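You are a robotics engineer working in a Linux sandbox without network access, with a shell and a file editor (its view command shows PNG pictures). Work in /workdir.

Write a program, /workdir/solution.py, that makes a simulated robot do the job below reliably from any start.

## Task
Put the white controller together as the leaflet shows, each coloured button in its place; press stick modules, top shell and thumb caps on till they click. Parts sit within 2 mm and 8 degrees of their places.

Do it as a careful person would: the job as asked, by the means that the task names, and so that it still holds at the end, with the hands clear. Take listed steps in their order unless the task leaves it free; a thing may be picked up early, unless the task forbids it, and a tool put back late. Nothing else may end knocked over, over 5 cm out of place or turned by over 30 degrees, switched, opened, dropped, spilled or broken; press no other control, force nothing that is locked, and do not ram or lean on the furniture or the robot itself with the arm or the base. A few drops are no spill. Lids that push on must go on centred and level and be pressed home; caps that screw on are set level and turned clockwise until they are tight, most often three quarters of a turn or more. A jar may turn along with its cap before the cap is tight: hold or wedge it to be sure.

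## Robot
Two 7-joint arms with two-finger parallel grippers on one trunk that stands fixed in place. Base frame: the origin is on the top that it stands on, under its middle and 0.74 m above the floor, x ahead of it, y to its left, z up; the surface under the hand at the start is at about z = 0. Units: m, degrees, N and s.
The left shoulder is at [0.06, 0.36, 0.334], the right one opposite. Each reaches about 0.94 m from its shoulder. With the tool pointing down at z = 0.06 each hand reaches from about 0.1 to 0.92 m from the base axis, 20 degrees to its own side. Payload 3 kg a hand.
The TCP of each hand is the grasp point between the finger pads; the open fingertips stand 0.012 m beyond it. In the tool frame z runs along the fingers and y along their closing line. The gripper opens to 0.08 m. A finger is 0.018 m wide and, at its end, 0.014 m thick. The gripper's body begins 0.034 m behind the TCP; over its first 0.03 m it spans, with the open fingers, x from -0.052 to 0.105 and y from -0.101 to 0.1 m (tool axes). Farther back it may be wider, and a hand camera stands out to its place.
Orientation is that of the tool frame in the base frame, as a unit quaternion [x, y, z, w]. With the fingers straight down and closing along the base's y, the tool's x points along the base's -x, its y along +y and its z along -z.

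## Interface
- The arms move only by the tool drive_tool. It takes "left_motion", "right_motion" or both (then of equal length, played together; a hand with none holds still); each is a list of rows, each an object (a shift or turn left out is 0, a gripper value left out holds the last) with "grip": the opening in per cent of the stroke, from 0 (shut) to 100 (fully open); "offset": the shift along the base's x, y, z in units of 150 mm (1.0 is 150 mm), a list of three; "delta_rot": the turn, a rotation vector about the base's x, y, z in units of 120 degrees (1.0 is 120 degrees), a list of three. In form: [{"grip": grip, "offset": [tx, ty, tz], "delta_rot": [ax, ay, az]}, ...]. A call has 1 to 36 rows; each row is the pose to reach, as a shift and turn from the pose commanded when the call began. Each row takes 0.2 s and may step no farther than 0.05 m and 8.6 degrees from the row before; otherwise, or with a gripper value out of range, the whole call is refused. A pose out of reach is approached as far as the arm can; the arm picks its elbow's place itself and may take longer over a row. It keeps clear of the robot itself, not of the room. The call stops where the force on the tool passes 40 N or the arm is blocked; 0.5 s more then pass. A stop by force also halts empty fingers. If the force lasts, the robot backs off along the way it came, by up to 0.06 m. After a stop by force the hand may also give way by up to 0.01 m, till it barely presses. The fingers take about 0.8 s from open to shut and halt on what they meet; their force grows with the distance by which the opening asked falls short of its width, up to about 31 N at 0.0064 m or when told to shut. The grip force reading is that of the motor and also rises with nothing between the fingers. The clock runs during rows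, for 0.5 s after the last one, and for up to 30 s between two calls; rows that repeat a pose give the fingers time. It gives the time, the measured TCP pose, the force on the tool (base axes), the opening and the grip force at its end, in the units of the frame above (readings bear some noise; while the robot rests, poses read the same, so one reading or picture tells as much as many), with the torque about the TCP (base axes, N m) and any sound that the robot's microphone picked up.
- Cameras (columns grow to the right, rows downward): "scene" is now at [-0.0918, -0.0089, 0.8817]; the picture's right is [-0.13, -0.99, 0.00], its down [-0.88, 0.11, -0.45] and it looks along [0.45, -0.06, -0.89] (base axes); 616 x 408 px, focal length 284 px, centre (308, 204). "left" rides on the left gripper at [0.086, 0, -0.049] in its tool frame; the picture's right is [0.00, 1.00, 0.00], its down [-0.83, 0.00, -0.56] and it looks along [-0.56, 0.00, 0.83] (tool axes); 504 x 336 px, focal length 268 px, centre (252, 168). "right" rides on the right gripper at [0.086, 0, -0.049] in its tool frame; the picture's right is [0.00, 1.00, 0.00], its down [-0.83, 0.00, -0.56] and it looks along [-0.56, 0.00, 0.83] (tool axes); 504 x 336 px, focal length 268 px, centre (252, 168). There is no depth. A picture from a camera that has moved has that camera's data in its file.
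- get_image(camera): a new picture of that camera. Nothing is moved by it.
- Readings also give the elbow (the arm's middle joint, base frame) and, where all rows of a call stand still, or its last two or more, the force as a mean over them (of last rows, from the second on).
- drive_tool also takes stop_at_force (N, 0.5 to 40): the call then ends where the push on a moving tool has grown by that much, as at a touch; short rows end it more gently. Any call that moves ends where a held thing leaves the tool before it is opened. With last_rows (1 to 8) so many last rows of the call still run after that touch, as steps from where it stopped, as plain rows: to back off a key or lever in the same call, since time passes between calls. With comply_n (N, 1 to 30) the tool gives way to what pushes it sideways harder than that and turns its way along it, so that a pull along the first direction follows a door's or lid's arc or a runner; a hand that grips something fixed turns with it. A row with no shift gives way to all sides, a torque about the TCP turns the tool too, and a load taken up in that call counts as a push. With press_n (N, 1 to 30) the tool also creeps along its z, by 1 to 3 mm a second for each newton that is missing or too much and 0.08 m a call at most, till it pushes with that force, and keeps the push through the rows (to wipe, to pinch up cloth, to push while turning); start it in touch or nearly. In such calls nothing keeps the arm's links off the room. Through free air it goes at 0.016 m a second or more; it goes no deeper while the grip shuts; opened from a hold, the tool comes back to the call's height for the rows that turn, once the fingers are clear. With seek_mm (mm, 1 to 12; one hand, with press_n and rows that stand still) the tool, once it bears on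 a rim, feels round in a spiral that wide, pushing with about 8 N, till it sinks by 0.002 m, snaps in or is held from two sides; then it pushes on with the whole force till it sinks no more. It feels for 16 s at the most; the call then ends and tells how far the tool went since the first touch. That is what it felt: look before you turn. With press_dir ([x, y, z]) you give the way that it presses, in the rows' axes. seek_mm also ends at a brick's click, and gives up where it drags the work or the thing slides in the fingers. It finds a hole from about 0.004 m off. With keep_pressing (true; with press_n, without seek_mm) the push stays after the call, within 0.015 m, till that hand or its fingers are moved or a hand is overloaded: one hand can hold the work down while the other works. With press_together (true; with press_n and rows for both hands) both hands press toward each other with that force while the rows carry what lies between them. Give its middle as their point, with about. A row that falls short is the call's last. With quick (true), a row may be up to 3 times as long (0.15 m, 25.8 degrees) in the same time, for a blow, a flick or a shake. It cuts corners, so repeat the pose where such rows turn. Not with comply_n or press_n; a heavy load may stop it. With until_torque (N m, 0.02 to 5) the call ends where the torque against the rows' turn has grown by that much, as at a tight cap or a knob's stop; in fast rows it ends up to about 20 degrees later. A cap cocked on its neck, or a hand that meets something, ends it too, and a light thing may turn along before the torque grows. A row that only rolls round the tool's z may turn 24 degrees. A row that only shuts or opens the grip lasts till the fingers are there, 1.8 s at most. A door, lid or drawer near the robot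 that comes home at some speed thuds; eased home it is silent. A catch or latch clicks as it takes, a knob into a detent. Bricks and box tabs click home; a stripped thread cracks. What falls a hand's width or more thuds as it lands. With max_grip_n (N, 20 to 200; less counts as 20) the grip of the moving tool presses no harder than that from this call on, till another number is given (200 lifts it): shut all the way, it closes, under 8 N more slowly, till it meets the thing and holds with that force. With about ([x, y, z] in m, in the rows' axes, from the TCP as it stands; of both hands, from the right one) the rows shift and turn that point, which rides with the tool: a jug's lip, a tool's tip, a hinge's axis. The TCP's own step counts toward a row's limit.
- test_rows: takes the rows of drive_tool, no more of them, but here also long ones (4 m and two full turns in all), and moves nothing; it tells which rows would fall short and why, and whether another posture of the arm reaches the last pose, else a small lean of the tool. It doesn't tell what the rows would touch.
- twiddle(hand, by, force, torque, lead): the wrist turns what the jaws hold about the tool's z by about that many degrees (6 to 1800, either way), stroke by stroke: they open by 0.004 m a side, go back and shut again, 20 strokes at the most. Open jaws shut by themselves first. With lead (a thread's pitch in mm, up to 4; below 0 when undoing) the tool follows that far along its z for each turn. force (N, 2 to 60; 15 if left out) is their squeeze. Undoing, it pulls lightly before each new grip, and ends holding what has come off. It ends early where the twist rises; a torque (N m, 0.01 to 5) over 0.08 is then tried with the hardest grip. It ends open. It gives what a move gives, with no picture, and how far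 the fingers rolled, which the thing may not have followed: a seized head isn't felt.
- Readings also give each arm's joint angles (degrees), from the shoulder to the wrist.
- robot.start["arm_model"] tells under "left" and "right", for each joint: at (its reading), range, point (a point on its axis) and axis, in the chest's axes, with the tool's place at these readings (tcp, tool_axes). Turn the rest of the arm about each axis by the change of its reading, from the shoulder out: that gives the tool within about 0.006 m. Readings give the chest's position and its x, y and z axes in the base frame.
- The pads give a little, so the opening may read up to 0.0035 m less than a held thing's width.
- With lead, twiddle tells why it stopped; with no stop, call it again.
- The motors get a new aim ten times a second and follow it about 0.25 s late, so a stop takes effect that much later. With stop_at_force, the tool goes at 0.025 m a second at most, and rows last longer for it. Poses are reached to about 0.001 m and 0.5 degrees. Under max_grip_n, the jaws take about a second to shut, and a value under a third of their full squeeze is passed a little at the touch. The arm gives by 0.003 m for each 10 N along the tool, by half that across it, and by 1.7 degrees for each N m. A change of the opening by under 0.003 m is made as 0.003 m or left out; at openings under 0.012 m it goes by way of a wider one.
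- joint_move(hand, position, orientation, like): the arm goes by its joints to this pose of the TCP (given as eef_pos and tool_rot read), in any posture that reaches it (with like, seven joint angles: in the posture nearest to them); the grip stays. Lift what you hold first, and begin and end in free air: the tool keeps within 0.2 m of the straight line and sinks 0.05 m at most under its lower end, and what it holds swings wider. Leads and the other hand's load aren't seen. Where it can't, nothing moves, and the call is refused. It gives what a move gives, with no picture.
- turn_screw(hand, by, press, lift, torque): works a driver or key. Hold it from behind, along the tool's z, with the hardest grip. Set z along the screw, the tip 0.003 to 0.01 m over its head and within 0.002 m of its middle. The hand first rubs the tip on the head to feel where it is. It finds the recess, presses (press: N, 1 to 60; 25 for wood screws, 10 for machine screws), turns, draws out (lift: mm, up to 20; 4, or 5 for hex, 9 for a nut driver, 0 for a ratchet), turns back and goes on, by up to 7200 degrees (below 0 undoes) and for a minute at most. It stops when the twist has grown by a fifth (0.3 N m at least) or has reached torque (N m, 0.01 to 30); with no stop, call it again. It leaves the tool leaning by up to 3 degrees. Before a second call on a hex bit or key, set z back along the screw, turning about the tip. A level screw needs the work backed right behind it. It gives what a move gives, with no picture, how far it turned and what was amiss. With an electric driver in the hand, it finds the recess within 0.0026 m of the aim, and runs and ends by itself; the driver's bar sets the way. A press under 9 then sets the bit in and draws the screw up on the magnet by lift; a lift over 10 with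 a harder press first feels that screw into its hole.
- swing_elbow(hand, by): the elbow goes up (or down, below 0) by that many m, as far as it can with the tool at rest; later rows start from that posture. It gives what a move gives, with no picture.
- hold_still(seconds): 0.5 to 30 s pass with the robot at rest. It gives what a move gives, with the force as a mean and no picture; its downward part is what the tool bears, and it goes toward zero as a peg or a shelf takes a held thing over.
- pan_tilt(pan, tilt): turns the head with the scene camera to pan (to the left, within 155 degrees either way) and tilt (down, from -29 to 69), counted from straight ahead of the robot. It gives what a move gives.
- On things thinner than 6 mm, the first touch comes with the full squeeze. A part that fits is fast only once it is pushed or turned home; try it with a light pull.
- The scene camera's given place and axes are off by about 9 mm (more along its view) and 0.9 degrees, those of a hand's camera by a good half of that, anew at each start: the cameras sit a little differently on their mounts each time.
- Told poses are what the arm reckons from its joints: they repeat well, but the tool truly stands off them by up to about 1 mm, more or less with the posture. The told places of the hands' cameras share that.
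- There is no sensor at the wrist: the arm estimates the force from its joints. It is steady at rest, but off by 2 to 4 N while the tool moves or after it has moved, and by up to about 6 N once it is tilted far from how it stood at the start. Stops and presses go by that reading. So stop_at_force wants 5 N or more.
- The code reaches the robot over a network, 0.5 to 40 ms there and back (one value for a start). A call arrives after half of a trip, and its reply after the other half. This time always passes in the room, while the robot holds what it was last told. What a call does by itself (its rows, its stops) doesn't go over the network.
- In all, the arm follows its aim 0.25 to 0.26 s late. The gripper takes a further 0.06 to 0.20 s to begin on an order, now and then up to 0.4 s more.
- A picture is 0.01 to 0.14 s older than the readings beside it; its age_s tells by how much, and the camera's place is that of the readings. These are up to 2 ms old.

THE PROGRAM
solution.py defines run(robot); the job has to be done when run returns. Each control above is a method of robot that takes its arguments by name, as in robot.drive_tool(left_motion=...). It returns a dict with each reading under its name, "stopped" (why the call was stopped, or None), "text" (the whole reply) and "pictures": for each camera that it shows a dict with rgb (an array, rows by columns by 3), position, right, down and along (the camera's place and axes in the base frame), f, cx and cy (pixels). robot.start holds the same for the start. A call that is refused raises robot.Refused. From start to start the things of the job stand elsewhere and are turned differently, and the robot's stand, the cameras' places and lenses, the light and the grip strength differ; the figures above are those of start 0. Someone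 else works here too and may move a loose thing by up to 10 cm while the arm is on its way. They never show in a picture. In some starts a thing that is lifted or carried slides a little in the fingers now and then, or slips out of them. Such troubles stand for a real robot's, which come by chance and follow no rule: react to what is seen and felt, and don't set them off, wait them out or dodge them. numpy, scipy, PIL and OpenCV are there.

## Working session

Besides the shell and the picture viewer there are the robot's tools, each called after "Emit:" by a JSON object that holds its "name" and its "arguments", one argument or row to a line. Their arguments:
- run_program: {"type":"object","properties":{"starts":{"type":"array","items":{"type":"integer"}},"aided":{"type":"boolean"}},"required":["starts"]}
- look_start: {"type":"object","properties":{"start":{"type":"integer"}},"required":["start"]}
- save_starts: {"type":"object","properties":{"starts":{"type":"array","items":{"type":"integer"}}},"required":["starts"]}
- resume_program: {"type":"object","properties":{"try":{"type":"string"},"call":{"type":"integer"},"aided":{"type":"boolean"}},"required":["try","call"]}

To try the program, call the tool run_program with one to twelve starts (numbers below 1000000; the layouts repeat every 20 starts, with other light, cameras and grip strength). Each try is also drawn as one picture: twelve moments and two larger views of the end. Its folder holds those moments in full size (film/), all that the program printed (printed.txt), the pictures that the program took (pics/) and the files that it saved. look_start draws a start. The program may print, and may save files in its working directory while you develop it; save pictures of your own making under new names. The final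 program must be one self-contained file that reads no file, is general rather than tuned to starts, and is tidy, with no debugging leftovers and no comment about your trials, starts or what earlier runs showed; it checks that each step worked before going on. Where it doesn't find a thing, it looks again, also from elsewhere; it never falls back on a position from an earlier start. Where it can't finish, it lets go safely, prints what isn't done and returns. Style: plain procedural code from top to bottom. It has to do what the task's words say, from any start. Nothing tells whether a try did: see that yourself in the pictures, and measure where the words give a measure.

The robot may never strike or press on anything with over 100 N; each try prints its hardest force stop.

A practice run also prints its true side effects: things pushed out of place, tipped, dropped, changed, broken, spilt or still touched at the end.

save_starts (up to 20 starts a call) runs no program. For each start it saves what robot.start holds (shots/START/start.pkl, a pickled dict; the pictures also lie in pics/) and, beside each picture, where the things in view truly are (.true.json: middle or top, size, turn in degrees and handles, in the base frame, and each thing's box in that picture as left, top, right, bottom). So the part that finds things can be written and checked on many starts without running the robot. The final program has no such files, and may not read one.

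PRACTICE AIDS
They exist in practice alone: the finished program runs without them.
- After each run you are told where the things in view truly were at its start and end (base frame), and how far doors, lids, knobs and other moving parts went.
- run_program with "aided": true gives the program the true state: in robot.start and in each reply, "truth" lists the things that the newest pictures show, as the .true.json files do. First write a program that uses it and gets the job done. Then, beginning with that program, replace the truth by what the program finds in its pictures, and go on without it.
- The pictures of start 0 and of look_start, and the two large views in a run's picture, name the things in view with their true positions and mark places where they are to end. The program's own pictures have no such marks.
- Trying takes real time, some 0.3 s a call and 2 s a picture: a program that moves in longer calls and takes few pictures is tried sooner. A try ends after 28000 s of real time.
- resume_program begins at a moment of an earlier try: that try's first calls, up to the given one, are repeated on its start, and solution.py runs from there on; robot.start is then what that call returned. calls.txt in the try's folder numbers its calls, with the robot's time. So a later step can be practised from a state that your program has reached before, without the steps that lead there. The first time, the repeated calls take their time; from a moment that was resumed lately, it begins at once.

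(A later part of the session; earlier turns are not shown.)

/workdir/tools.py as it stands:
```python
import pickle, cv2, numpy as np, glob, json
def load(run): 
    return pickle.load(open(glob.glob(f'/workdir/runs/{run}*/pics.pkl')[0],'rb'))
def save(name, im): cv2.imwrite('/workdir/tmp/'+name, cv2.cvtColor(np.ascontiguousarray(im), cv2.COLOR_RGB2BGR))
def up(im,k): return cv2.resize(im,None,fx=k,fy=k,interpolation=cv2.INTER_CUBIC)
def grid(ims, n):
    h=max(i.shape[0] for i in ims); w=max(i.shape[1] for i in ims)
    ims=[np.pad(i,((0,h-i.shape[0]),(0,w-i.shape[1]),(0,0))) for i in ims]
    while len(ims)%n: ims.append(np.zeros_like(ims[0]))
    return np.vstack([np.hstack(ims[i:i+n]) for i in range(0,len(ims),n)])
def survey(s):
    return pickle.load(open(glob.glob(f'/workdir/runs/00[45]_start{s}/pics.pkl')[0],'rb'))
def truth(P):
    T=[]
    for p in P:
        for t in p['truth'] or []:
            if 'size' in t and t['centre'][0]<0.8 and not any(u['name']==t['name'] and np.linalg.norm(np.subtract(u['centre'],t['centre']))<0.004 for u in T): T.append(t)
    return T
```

View /workdir/tmp/a.png

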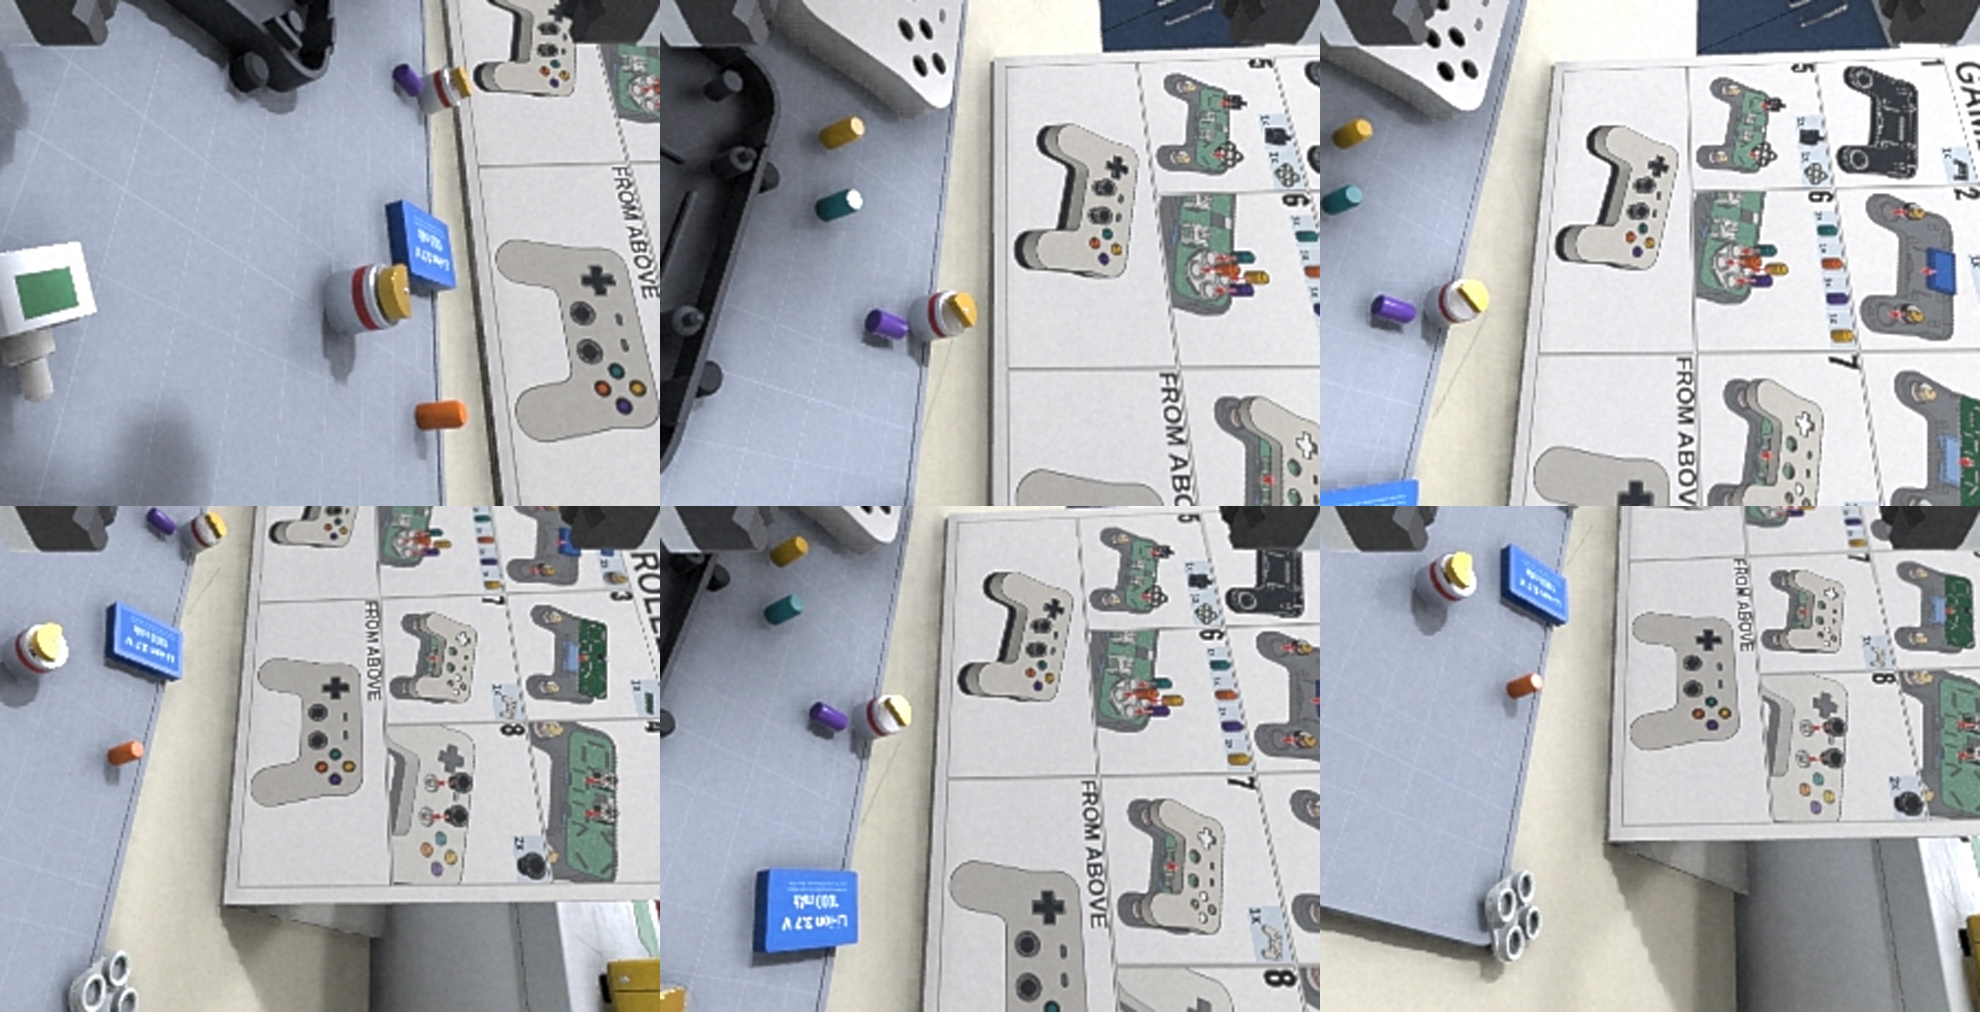

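```bash
cd /workdir; head -57 runs/008_start0/printed.txt | sed 's/array//g; s/  */ /g'; python3 -c "
from tools import *
P=load('008')
for i in (52,53,54): print(P[i]['read']['text'][:1500] if i==53 else '')
"
```

```text
shell (([-0. , -0.2, 0.1]), ([ 0.11, -0.06, -0.03])) [30.2, 27.0, 15.2, 120.8, 19.5, 59.4, 31.4]
shell (([-0.5, -0.5, 0.3]), ([0. , 0.11, 0. ])) [47.2, 11.6, 9.2, 144.4, -4.3, 24.3, 60.1]
shell (([-0. , -0.4, 0.2]), ([ 0.04, 0.11, -0.03])) [53.8, 11.9, 3.1, 143.8, -1.3, 24.4, 103.0]
shell (([-0.1, -0.1, -0. ]), ([ 0. , 0. , -0.08])) [39.3, 11.9, 16.3, 144.5, -8.0, 24.3, 17.7]
shell (([ 0.2, -0.2, -0.1]), ([-0.16, 0. , 0. ])) [31.7, 12.6, 23.0, 144.3, -11.9, 24.6, -25.0]
shell (([ 0.4, -0.4, 0.1]), ([-0.04, -0.11, -0.03])) [26.2, 13.4, 27.8, 143.8, -15.3, 25.0, -67.7]
shell (([-0. , 0. , 0.1]), ([0. , 0.11, 0. ])) [17.9, 15.2, 35.6, 142.8, -20.2, 26.2, -109.2]
shell (([-0.1, 0. , 0.3]), ([ 0.09, -0.21, -0.23])) [9.6, 17.6, 43.4, 142.1, -27.2, 27.4, -148.7]
shell (([-0.2, -0.7, 0.2]), ([ 0.11, -0.03, -0.03])) [30.4, 29.3, 10.4, 123.6, 19.9, 55.9, 25.2]
shell (([-0.2, -0.1, 0.3]), ([ 0.11, 0. , -0.11])) [49.4, 17.2, 0.1, 145.5, 0.0, 17.2, 49.6]
shell (([-0.4, 0.1, 0.3]), ([-0.16, 0. , 0. ])) [33.3, 18.8, 17.5, 144.1, -17.9, 18.9, -23.1]
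shell (([-0.1, 0.3, 0.2]), ([-0.11, -0.11, 0. ])) [15.0, 18.3, 33.1, 149.1, -33.6, 18.3, -101.0]
shell (([-0.2, -0.1, -0.1]), ([-0.03, -0.17, -0.11])) [33.4, 37.2, 14.7, 110.5, 18.1, 58.5, 34.1]
shell (([0.2, 0. , 0.5]), ([ 0. , -0.11, -0.11])) [53.5, 24.6, 2.2, 131.6, -2.3, 23.8, 57.7]
shell (([0.2, 0.4, 0.3]), ([-0.16, 0.32, -0.16])) [37.5, 27.3, 20.0, 129.1, -20.2, 26.7, -16.0]
shell (([ 0.1, -0.2, 0.3]), ([ 0.11, -0. , 0. ])) [20.4, 27.9, 35.7, 134.6, -37.1, 26.9, -93.3]
top (([-0.3, -0.2, 0.1]), ([-0.14, -0.03, -0.08])) [40.6, 57.8, 13.8, 66.6, 14.0, 79.4, 45.1]
top (([0.2, 0.6, 0.3]), ([ 0. , -0.23, -0.11])) [56.5, 37.1, 3.1, 100.7, -2.9, 42.2, 61.2]
top (([-0.3, 0. , 0.1]), ([-0.08, -0.24, 0. ])) [41.5, 39.2, 20.0, 100.0, -18.5, 44.0, -19.3]
top (([-0.5, -0.1, 0.8]), ([-0.03, -0.03, -0.11])) [37.9, 57.2, 13.3, 72.9, 13.7, 74.9, 41.2]
top (([-0.8, -0.1, 0.5]), ([-0.11, -0.11, -0.11])) [53.2, 40.5, 1.6, 101.9, -2.0, 37.7, 56.1]
top (([-0.5, 0. , 0.5]), ([-0.16, 0. , -0.16])) [40.9, 43.8, 19.1, 98.9, -20.4, 40.8, -19.2]
top (([ 0. , 0. , -0.2]), ([-0.11, -0.03, 0.03])) [43.3, 72.5, 14.7, 44.8, 11.6, 86.0, 47.4]
top (([0.1, 0. , 0.2]), ([ 0.11, 0.23, -0.11])) [55.3, 49.0, 2.8, 86.0, -2.6, 45.2, 59.1]
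top (([-0.6, 0.3, 0.3]), ([ 0.16, -0.16, 0.16])) [45.9, 52.6, 19.2, 82.5, -20.6, 48.1, -18.3]
board (([-0.8, -0.2, 0.7]), ([ 0.25, -0.17, 0.04])) [44.0, 50.0, 18.9, 89.1, 16.1, 61.9, 48.5]
board (([-0.4, -0.2, 0.1]), ([0.11, 0.23, 0. ])) [64.8, 36.0, 4.3, 109.1, -4.0, 35.0, 71.6]
board (([-0.6, -0. , 0.2]), ([-0.04, 0.11, 0.01])) [58.2, 37.5, 11.7, 107.2, -11.9, 36.6, 38.2]
board (([-0.4, 0.4, 0.4]), ([ 0.16, -0.2 , -0.08])) [44.0, 40.8, 28.4, 107.2, -29.6, 39.3, -39.0]
board (([-0.2, 0.2, 0.6]), ([ 0.18, -0.18, 0.01])) [29.2, 45.4, 43.5, 109.9, -45.6, 43.5, -119.8]
board (([-0.4, 0.1, 0.3]), ([ 0.03, -0.03, 0.11])) [42.5, 48.3, 17.2, 91.5, 17.0, 62.5, 45.6]
board (([-0.5, 0.3, 0.9]), ([0.29, 0.22, 0.05])) [57.0, 38.3, 9.6, 108.4, -10.2, 34.1, 34.0]
board (([-0.2, 0.3, 0.2]), ([ 0.1 , -0.05, -0.08])) [43.3, 40.9, 26.6, 109.4, -29.4, 36.5, -40.5]
board (([-0.5, 0.5, 0.5]), ([-0.03, -0.03, -0.11])) [48.1, 51.9, 17.5, 85.3, 17.8, 62.7, 50.4]
board (([-0.7, -0.2, 0.1]), ([ 0. , 0. , -0.1])) [63.2, 42.6, 8.9, 100.1, -9.7, 38.1, 38.6]
board (([-0.6, -0. , 0.4]), ([ 0. , -0.26, -0.18])) [50.6, 45.2, 25.7, 100.8, -28.6, 40.5, -37.0]
motor (([-0.3, -0.2, 0.4]), ([0.14, 0.19, 0.08])) [18.4, 30.8, 10.9, 120.6, 12.2, 59.9, 20.2]
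motor (([-0.1, 0.3, -0.1]), ([ 0. , 0. , -0.23])) [32.7, 19.0, 2.5, 145.0, -2.8, 16.0, 37.9]
motor (([-0.7, 0.1, -0.2]), ([-0.08, -0.08, -0.16])) [17.4, 20.1, 19.5, 145.1, -23.2, 17.2, -31.9]
motor (([-0.3, 0. , 0.3]), ([-0.11, -0.23, 0. ])) [-3.6, 19.7, 35.6, 150.8, -42.6, 17.1, -108.3]
bat (([-0.5, 0.2, 0.4]), ([ 0.14, -0.17, 0.08])) [17.7, 39.8, 13.6, 104.6, 8.6, 66.3, 25.0]
bat (([0.1, 0.4, 0.1]), ([-0.11, 0.11, 0. ])) [30.5, 25.0, 5.3, 132.1, -5.7, 23.2, 40.6]
but (([-0.9, -0.2, 0.4]), ([ 0.14, -0.17, 0.08])) [27.3, 45.2, 18.2, 96.7, 10.7, 65.4, 36.6]
but (([-0.4, 0.1, 0.4]), ([0., 0., 0.])) [44.0, 31.7, 6.2, 120.6, -7.0, 28.1, 55.5]
mod (([-0.5, 0.1, 0.3]), ([-0.07, 0.08, -0.22])) [12.4, 19.1, 15.0, 142.5, 13.5, 50.3, 16.6]
mod (([-0.2, -0.2, 0. ]), ([ 0.11, 0.11, -0.23])) [29.1, 9.4, 4.8, 164.7, -6.5, 6.0, 40.5]
mod (([-0.2, 0.2, 0.3]), ([0. , 0. , 0.16])) [41.8, 7.3, -5.2, 168.9, 10.0, 4.0, 86.5]
mod (([-0.1, -0.1, 0.5]), ([ 0.13, -0.19, 0.05])) [18.5, 10.3, 16.2, 163.6, -24.0, 6.9, -11.7]
mod (([-0.5, -0.3, 0.4]), ([ 0.11, -0.04, 0.01])) [4.8, 9.4, 27.6, 166.8, -41.1, 6.4, -67.1]
cap (([-0.5, 0.3, 0.7]), ([ 0.19, -0.03, -0.18])) [0.5, 16.8, 30.8, 150.5, 13.0, 44.9, 20.8]
cap (([-0.1, 0. , 0.3]), ([-0.11, 0. , 0. ])) [28.6, 6.8, 9.1, 170.0, -18.5, 3.6, 56.1]
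cap (([-0.2, 0.1, 0.3]), ([0. , 0. , 0.08])) [15.1, 8.5, 24.3, 168.0, -39.7, 5.5, -11.4]
dpad (([-0.9, 0.4, 0.1]), ([ 0.11, 0.08, -0.03])) [-29.4, 9.3, 52.2, 166.7, 9.8, 39.4, 15.1]
dpad (([ 6.1, -0.1, 0.4]), ([ 0.11, 12.06, -0.11])) [-35.6, -41.7, 98.2, 173.9, 84.7, 52.3, -21.7]
dpad (([5.9, 0.7, 0.4]), ([-8.5 , 8.53, 0.04])) [-28.1, -42.0, 101.2, 172.4, 78.2, 47.7, -51.4]
dpad (([ 7.7, 2.4, -0.6]), ([-12.75, 0.24, -0.24])) [-9.4, -64.5, 107.0, 173.6, 89.7, 63.2, -85.8]
pad (([-270.5, 13. , -0.9]), ([ 17.93, -13.57, 74.31])) [-31.5, -69.3, 104.6, 165.3, 83.9, 71.8, -87.4]

t: 188.0
left_eef_pos: [0.3494, 0.5495, 0.3499]
left_tool_rot: [0.001, 1.0, 0.0, 0.0]
left_contact_force: [-1.3, 0.0, -0.5]
left_torque: [0.11, -0.03, 0.06]
left_finger_gap: 0.0799
left_gripper_force: 0.1
left_joint angles: [-13.0, -39.4, -17.9, 150.8, -12.2, 67.7, -22.5]
left_elbow: [-0.0819, 0.3531, 0.628]
right_eef_pos: [0.2276, -0.2361, 0.0524]
right_tool_rot: [0.001, 0.994, 0.001, -0.105]
right_contact_force: [0.4, -0.7, 0.2]
right_torque: [-0.09, 0.09, -0.06]
right_finger_gap: 0.0799
right_gripper_force: 0.0
right_joint angles: [-35.6, -41.7, 98.2, 173.9, 84.7, 52.3, -21.7]
right_elbow: [-0.0709, -0.1659, 0.5621]
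right hand out of reach, approached as far as the arm can: row 4 (row 4: joint 4 at its end (1 is at the shoulder); short by 0.003 m and 6.0 degrees)
right joints allow a turn about the tool's z of: [140.0, -180.0]
chest position: [-0.0, -0.0, 0.334]
chest axes: [[1.0, -0.0001, 0.0], [0.0001, 1.0, 0.0], [0.0, 0.0, 1.0]]
head pan, tilt: [-7.4, 63.1]
```

```bash
cd /workdir; cat >> tools.py <<'EOF'
from scipy.spatial.transform import Rotation as Rot
def campose(p, cal=None):
    C=np.array(p['position'],float); R=np.array([p['right'],p['down'],p['along']],float).T
    u,_,v=np.linalg.svd(R); R=u@v
    if cal is not None:
        C=C+R@cal[:3]; R=R@Rot.from_rotvec(cal[3:6]).as_matrix()
    return C,R
def proj(p, X, cal=None):
    C,R=campose(p,cal); q=(np.asarray(X)-C)@R
    f=p['f']; xy=q[...,:2]/q[...,2:]
    if cal is not None and len(cal)>6:
        f=f*(1+cal[6]); xy=xy*(1+cal[7]*(xy**2).sum(-1,keepdims=True))
    return xy*f+[p['cx']-.5,p['cy']-.5]
def back(p, uv, z, cal=None):
    C,R=campose(p,cal); uv=np.asarray(uv,float)
    d=np.concatenate([(uv-[p['cx']-.5,p['cy']-.5])/p['f'],np.ones(uv.shape[:-1]+(1,))],-1)@R.T
    return C+d*((z-C[2])/d[...,2])[...,None]
def ortho(p, c, yaw, z, w, h, res, cal=None, img=None):
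    """part frame: u right, v up; yaw = direction of u"""
    a=np.radians(yaw); U=np.array([np.cos(a),np.sin(a),0]); V=np.array([-np.sin(a),np.cos(a),0])
    us=(np.arange(int(round(w/res)))+.5)*res-w/2; vs=h/2-(np.arange(int(round(h/res)))+.5)*res
    X=np.array([c[0],c[1],z])+us[None,:,None]*U+vs[:,None,None]*V
    m=proj(p,X,cal).astype(np.float32)
    return cv2.remap(p['rgb'] if img is None else img,m[...,0],m[...,1],cv2.INTER_CUBIC)
EOF
cat > ba.py <<'EOF'
from tools import *
from scipy.optimize import least_squares
P=[p for p in load('008') if p['name']=='board']
c=(0.272,0.227); res=0.0003; W,H=0.15,0.07
cal=np.zeros(8); z=0.0088
def hp(im):
    g=cv2.cvtColor(im,cv2.COLOR_RGB2GRAY).astype(np.float32); return cv2.GaussianBlur(g,(0,0),1.0)-cv2.GaussianBlur(g,(0,0),4)
for it in range(4):
    O=[hp(ortho(p,c,129,z,W,H,res,cal)) for p in P]
    obs=[]; pts=[]
    r=12; S=40 if it==0 else 6
    for ref in (5,8):
      cs=cv2.goodFeaturesToTrack(O[ref],150,0.02,10).reshape(-1,2).astype(int)
      for x,y in cs:
        u=(x+.5)*res-W/2; v=H/2-(y+.5)*res
        if abs(u)>0.058 or abs(v)>0.019: continue
        t=O[ref][y-r:y+r+1,x-r:x+r+1]; oo=[]
        for i,p in enumerate(P):
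            o=np.pad(O[i],S+r)[y:y+2*(r+S)+1,x:x+2*(r+S)+1]
            m=cv2.matchTemplate(o,t,cv2.TM_CCOEFF_NORMED); _,mx,_,(a,b)=cv2.minMaxLoc(m)
            if mx<0.75 or min(a,b)<1 or max(a,b)>2*S-1: continue
            da=.5*(m[b,a-1]-m[b,a+1])/(m[b,a-1]-2*mx+m[b,a+1]); db=.5*(m[b-1,a]-m[b+1,a])/(m[b-1,a]-2*mx+m[b+1,a])
            uu=u+(a+da-S)*res; vv=v-(b+db-S)*res; A=np.radians(129)
            X=np.array([c[0]+uu*np.cos(A)-vv*np.sin(A),c[1]+uu*np.sin(A)+vv*np.cos(A),z])
            oo.append((i,proj(p,X,cal),X))
        if len(oo)>=4:
            obs+=[(len(pts),i,uv) for i,uv,_ in oo]; pts.append(np.mean([X for *_,X in oo],0))
    pts=np.array(pts); J=np.array([o[0] for o in obs]); I=np.array([o[1] for o in obs]); UV=np.array([o[2] for o in obs])
    def f(x,free=False):
        k=x[:8].copy()
        if not free: k[6:]=0
        X=np.c_[x[9:].reshape(-1,2),np.full(len(pts),x[8])]; out=np.zeros((len(I),2))
        for i,p in enumerate(P): out[I==i]=proj(p,X[J[I==i]],k)-UV[I==i]
        return out.ravel()
    x0=np.r_[cal,z,pts[:,:2].ravel()]
    s=least_squares(f,x0,loss='soft_l1',f_scale=0.5,x_scale=0.001,max_nfev=20); cal=s.x[:8].copy(); cal[6:]=0; z=s.x[8]
    r_=f(s.x).reshape(-1,2)
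    print(len(pts),len(obs),(cal[:3]*1e3).round(2),np.degrees(cal[3:6]).round(2),z,np.median(np.abs(r_)))
print([np.median(r_[I==i],0).round(2) for i in range(len(P))])
s=least_squares(f,s.x,args=(True,),loss='soft_l1',f_scale=0.5,x_scale=0.001,max_nfev=20); print(s.x[:9].round(5),np.median(np.abs(f(s.x,True))))
np.save('cal0.npy',cal[:6])
EOF
python3 ba.py
```

```text
215 1972 [ 1.4   2.4  -4.85] [-0.14 -0.25  0.1 ] 0.00977549469583957 0.13502691876786344
217 2016 [ 1.38  2.36 -4.83] [-0.16 -0.25  0.1 ] 0.009761984383069864 0.12932807825437465
217 2017 [ 1.38  2.35 -4.83] [-0.16 -0.25  0.1 ] 0.009761742676738091 0.12997508692407678
217 2022 [ 1.38  2.36 -4.83] [-0.16 -0.25  0.1 ] 0.009762423006633845 0.1301739672445592
[array([-0.32,  0.16]), array([0.09, 0.06]), array([-0.2 ,  0.43]), array([ 0.06, -0.2 ]), array([-0.15,  0.1 ]), array([ 0.04, -0.08]), array([ 0.05, -0.14]), array([-0.1 ,  0.06]), array([ 0.24, -0.08]), array([ 0.08, -0.01]), array([ 0.15, -0.13])]
[ 1.668200e-01 -1.572380e+00 -3.843750e+00 -5.355000e-02 -2.880000e-02
 -3.150000e-03  1.373094e+01  1.321288e+01 -2.560990e+00] 94.02431303686151
```

```bash
cd /workdir; sed -i 's/^s=least_squares(f,s.x,args/s.x[6:8]=0;s=least_squares(f,s.x,args/' ba.py; python3 ba.py | tail -2; cat >> tools.py <<'EOF'
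def ruler(im, w, h, step=0.01):
    im=np.ascontiguousarray(im); H,W=im.shape[:2]; res=w/W
    for k in range(-int(w/2/step),int(w/2/step)+1):
        x=int(round(W/2+k*step/res-.5)); cv2.line(im,(x,0),(x,8),(255,0,0),1); cv2.putText(im,str(int(round(k*step*1000))),(x-8,20),0,0.4,(255,0,0),1)
        for j in range(-int(h/2/step),int(h/2/step)+1):
            y=int(round(H/2-j*step/res-.5)); cv2.drawMarker(im,(x,y),(255,0,0),cv2.MARKER_CROSS,5,1)
    for j in range(-int(h/2/step),int(h/2/step)+1):
        y=int(round(H/2-j*step/res-.5)); cv2.putText(im,str(int(round(j*step*1000))),(2,y+4),0,0.4,(255,0,0),1)
    return im
gam=lambda im,g=0.55:(255*(np.clip(im,0,255)/255.)**g).astype(np.uint8)
EOF
python3 -c "
from tools import *
cal=np.load('cal0.npy')
P=[p for p in load('008') if p['name']=='board']
a=np.median([ortho(p,(0.272,0.227),129,0.00976,0.14,0.056,0.0001,cal) for p in P],0).astype(np.uint8)
b=ortho(P[3],(0.272,0.227),129,0.00976,0.14,0.056,0.0001,cal)
c=ortho(P[2],(0.272,0.227),129,0.00976,0.14,0.056,0.0001,cal)
save('a.png',np.vstack([ruler(x,0.14,0.056) for x in (a,b,c)]))
"
```

```text
[ 0.0014   0.00223 -0.00547 -0.00358 -0.00447  0.00169  0.00687 -0.00447
  0.00971] 0.1244615958781452
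```

View /workdir/tmp/a.png

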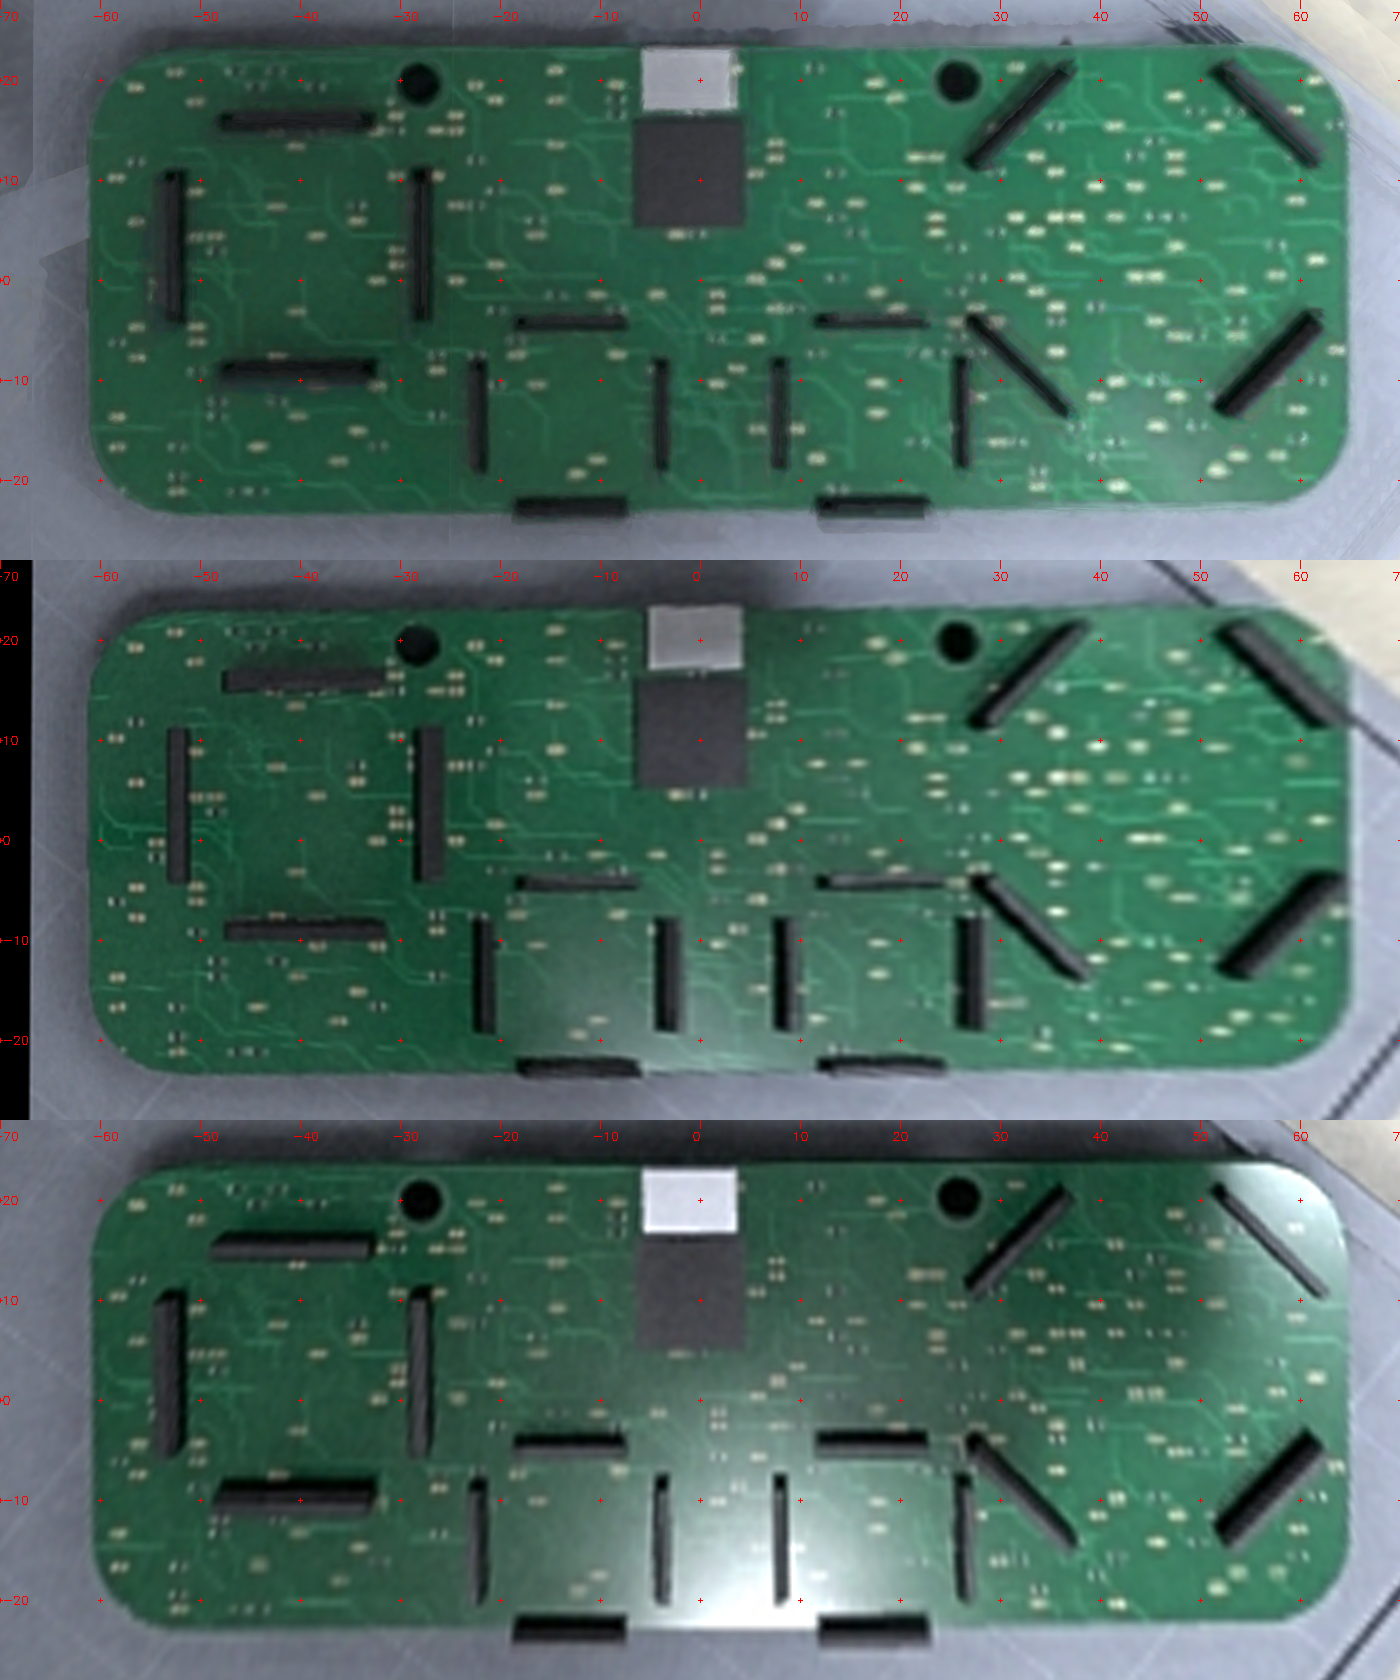

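```bash
cd /workdir; cat > sweep.py <<'EOF'
from tools import *
cal=np.load('cal0.npy')
def fmask():
    m=np.ones((336,504),np.uint8); m[238:,:165]=0; m[238:,340:]=0; return m
def stack(P,c,yaw,z,w,h,res,cal=cal,g=0.55):
    out=[]
    for p in P:
        o=ortho(p,c,yaw,z,w,h,res,cal,gam(p['rgb'],g)).astype(np.float32)
        m=ortho(p,c,yaw,z,w,h,res,cal,fmask().astype(np.float32))>0.99
        o[~m]=np.nan; out.append(o)
    return np.array(out)
def edges(S):
    g=S.mean(-1); E=[]
    for x in g:
        m=np.isnan(x); x=cv2.GaussianBlur(np.nan_to_num(x),(0,0),1.5); e=np.hypot(*np.gradient(x)); e[cv2.dilate(m.astype(np.uint8),np.ones((11,11)))>0]=np.nan; E.append(e)
    return np.nanmedian(E,0)
EOF
python3 -W ignore -c "
from sweep import *
P=[p for p in load('008') if p['name']=='shell']
for name,box in dict(rim=(-0.075,-0.035,-0.055,-0.04),ring=(-0.075,-0.045,-0.04,-0.012),post=(-0.06,-0.045,0.022,0.036),pin=(-0.034,-0.026,0.034,0.044),rib=(-0.015,0.015,0.028,0.036),tab=(-0.008,0.008,-0.008,-0.002)).items():
    u=(box[0]+box[1])/2; v=(box[2]+box[3])/2; r=[]
    zs=np.arange(0.006,0.031,0.0005)
    for z in zs:
        e=edges(stack(P,(0.316+v,0.03-u),-90,z,box[1]-box[0],box[3]-box[2],0.0002)); r.append(np.nanmean(e**2))
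    r=np.array(r); print(name,[(round(zs[i]*1e3,1),round(r[i],2)) for i in range(1,len(r)-1) if r[i]>=max(r[i-1],r[i+1]) and r[i]>0.6*r.max()])
ims=[]
for z in (0.0135,0.022):
    S=stack(P,(0.316,0.03),-90,z,0.17,0.115,0.00012); ims.append(ruler(np.clip(np.nanmedian(S,0)*2.2-110,0,255).astype(np.uint8),0.17,0.115))
save('a.png',np.vstack(ims))
"
```

```text
rim [(np.float64(18.5), np.float32(14.74))]
ring [(np.float64(14.5), np.float32(21.58))]
post [(np.float64(20.0), np.float32(12.16))]
pin [(np.float64(20.0), np.float32(8.29)), (np.float64(24.0), np.float32(7.51))]
rib [(np.float64(9.5), np.float32(11.38))]
tab [(np.float64(19.5), np.float32(7.09)), (np.float64(21.0), np.float32(8.21)), (np.float64(22.5), np.float32(11.34))]
```

View /workdir/tmp/a.png

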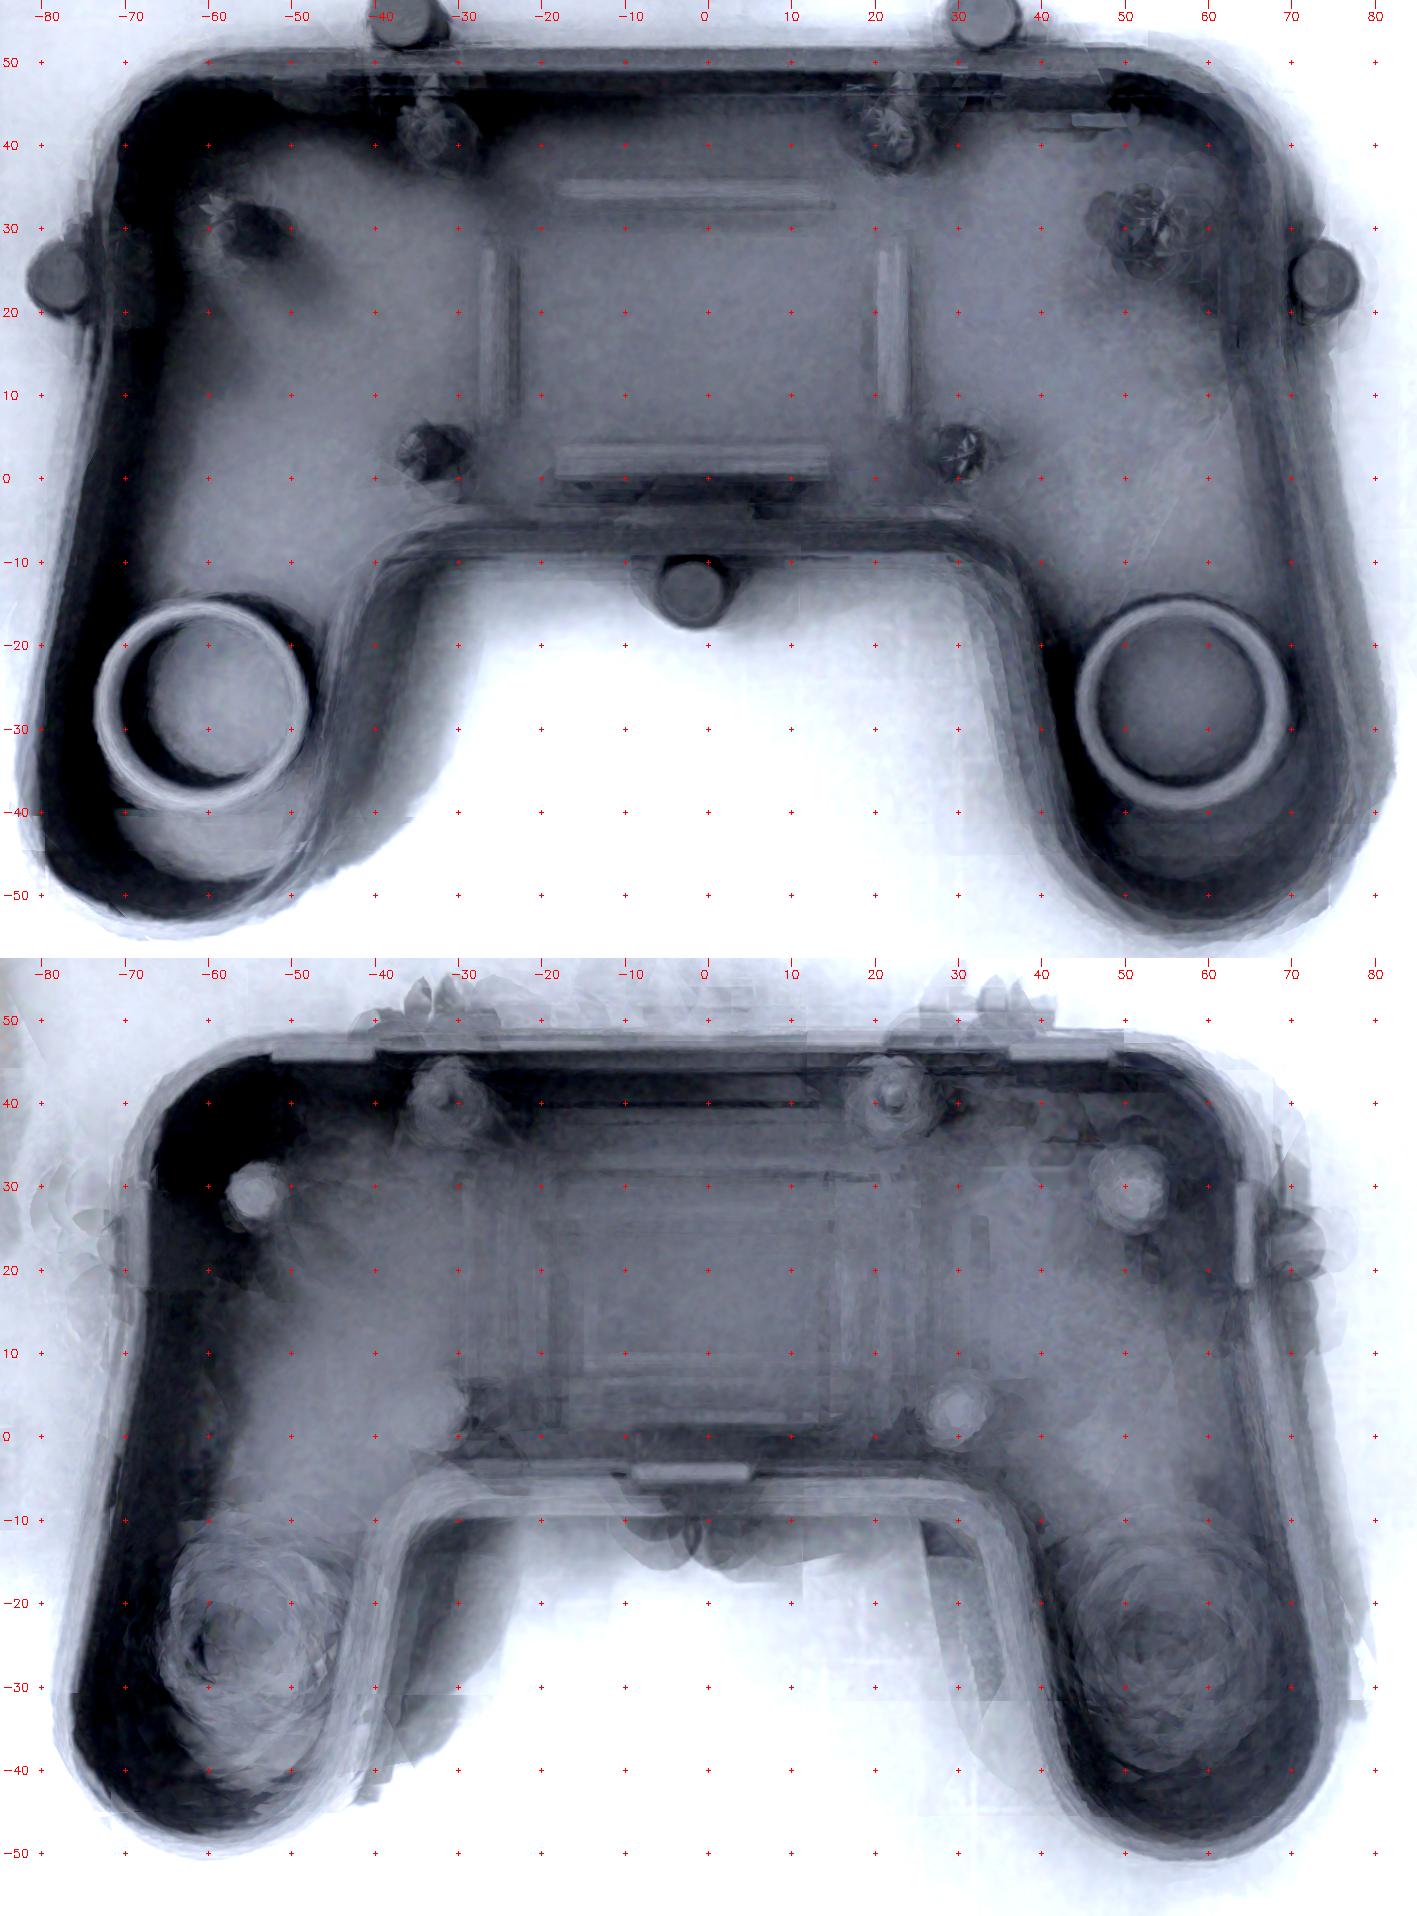

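```bash
cd /workdir; python3 -W ignore -c "
from sweep import *
A=load('008')
ims=[]
for n,c in (('motor',(0.398,-0.093,0.019)),('mod',(0.299,-0.136,0.015)),('cap',(0.256,-0.148,0.014)),('dpad',(0.195,-0.234,0.01)),('but',(0.396,0.102,0.016))):
    for p in [p for p in A if p['name']==n][:5 if n=='mod' else 4]:
        u,v=proj(p,c,cal).astype(int); im=np.pad(p['rgb'],((60,60),(60,60),(0,0)))[v+10:v+110,u+10:u+110][::-1,::-1]
        ims.append(up(gam(im,0.7 if n in('motor','mod','but') else 0.5),3.2))
save('a.png',grid(ims,6))
"
```

```text
(no output)
```

View /workdir/tmp/a.png

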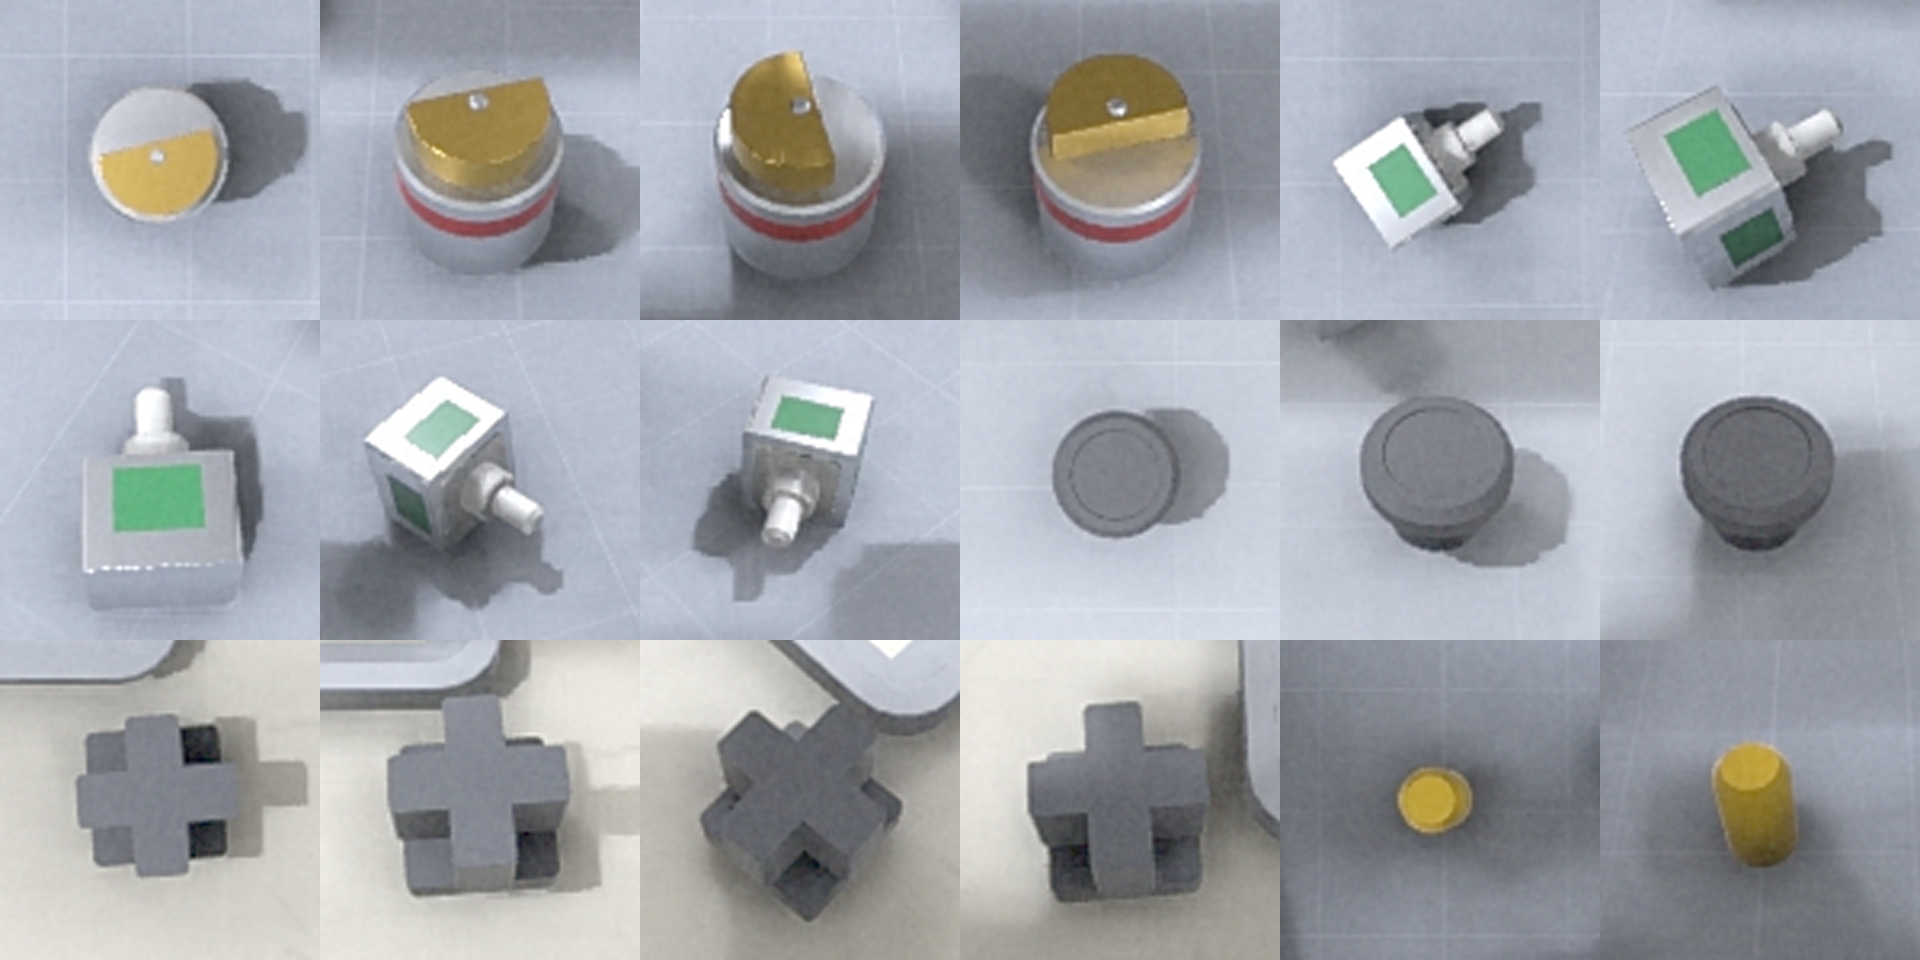

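```bash
cd /workdir; python3 -W ignore -c "
from sweep import *
P=[p for p in load('008') if p['name']=='top']
c=(0.3965,0.212)
zs=np.arange(0.022,0.031,0.00025); r=[np.nanmean(edges(stack(P,(c[0]+0.02,c[1]),-90,z,0.12,0.05,0.0002))**2) for z in zs]; z=zs[np.argmax(r)]; print(z)
S=stack(P,c,-90,z,0.17,0.115,0.0001,g=1); M=np.nanmedian(S,0); E=edges(S); np.save('tmp/topE.npy',E); np.save('tmp/topM.npy',M)
save('a.png',ruler(np.clip(M*0.8-E[...,None]*20,0,255).astype(np.uint8),0.17,0.115))
"
```

```text
0.024
```

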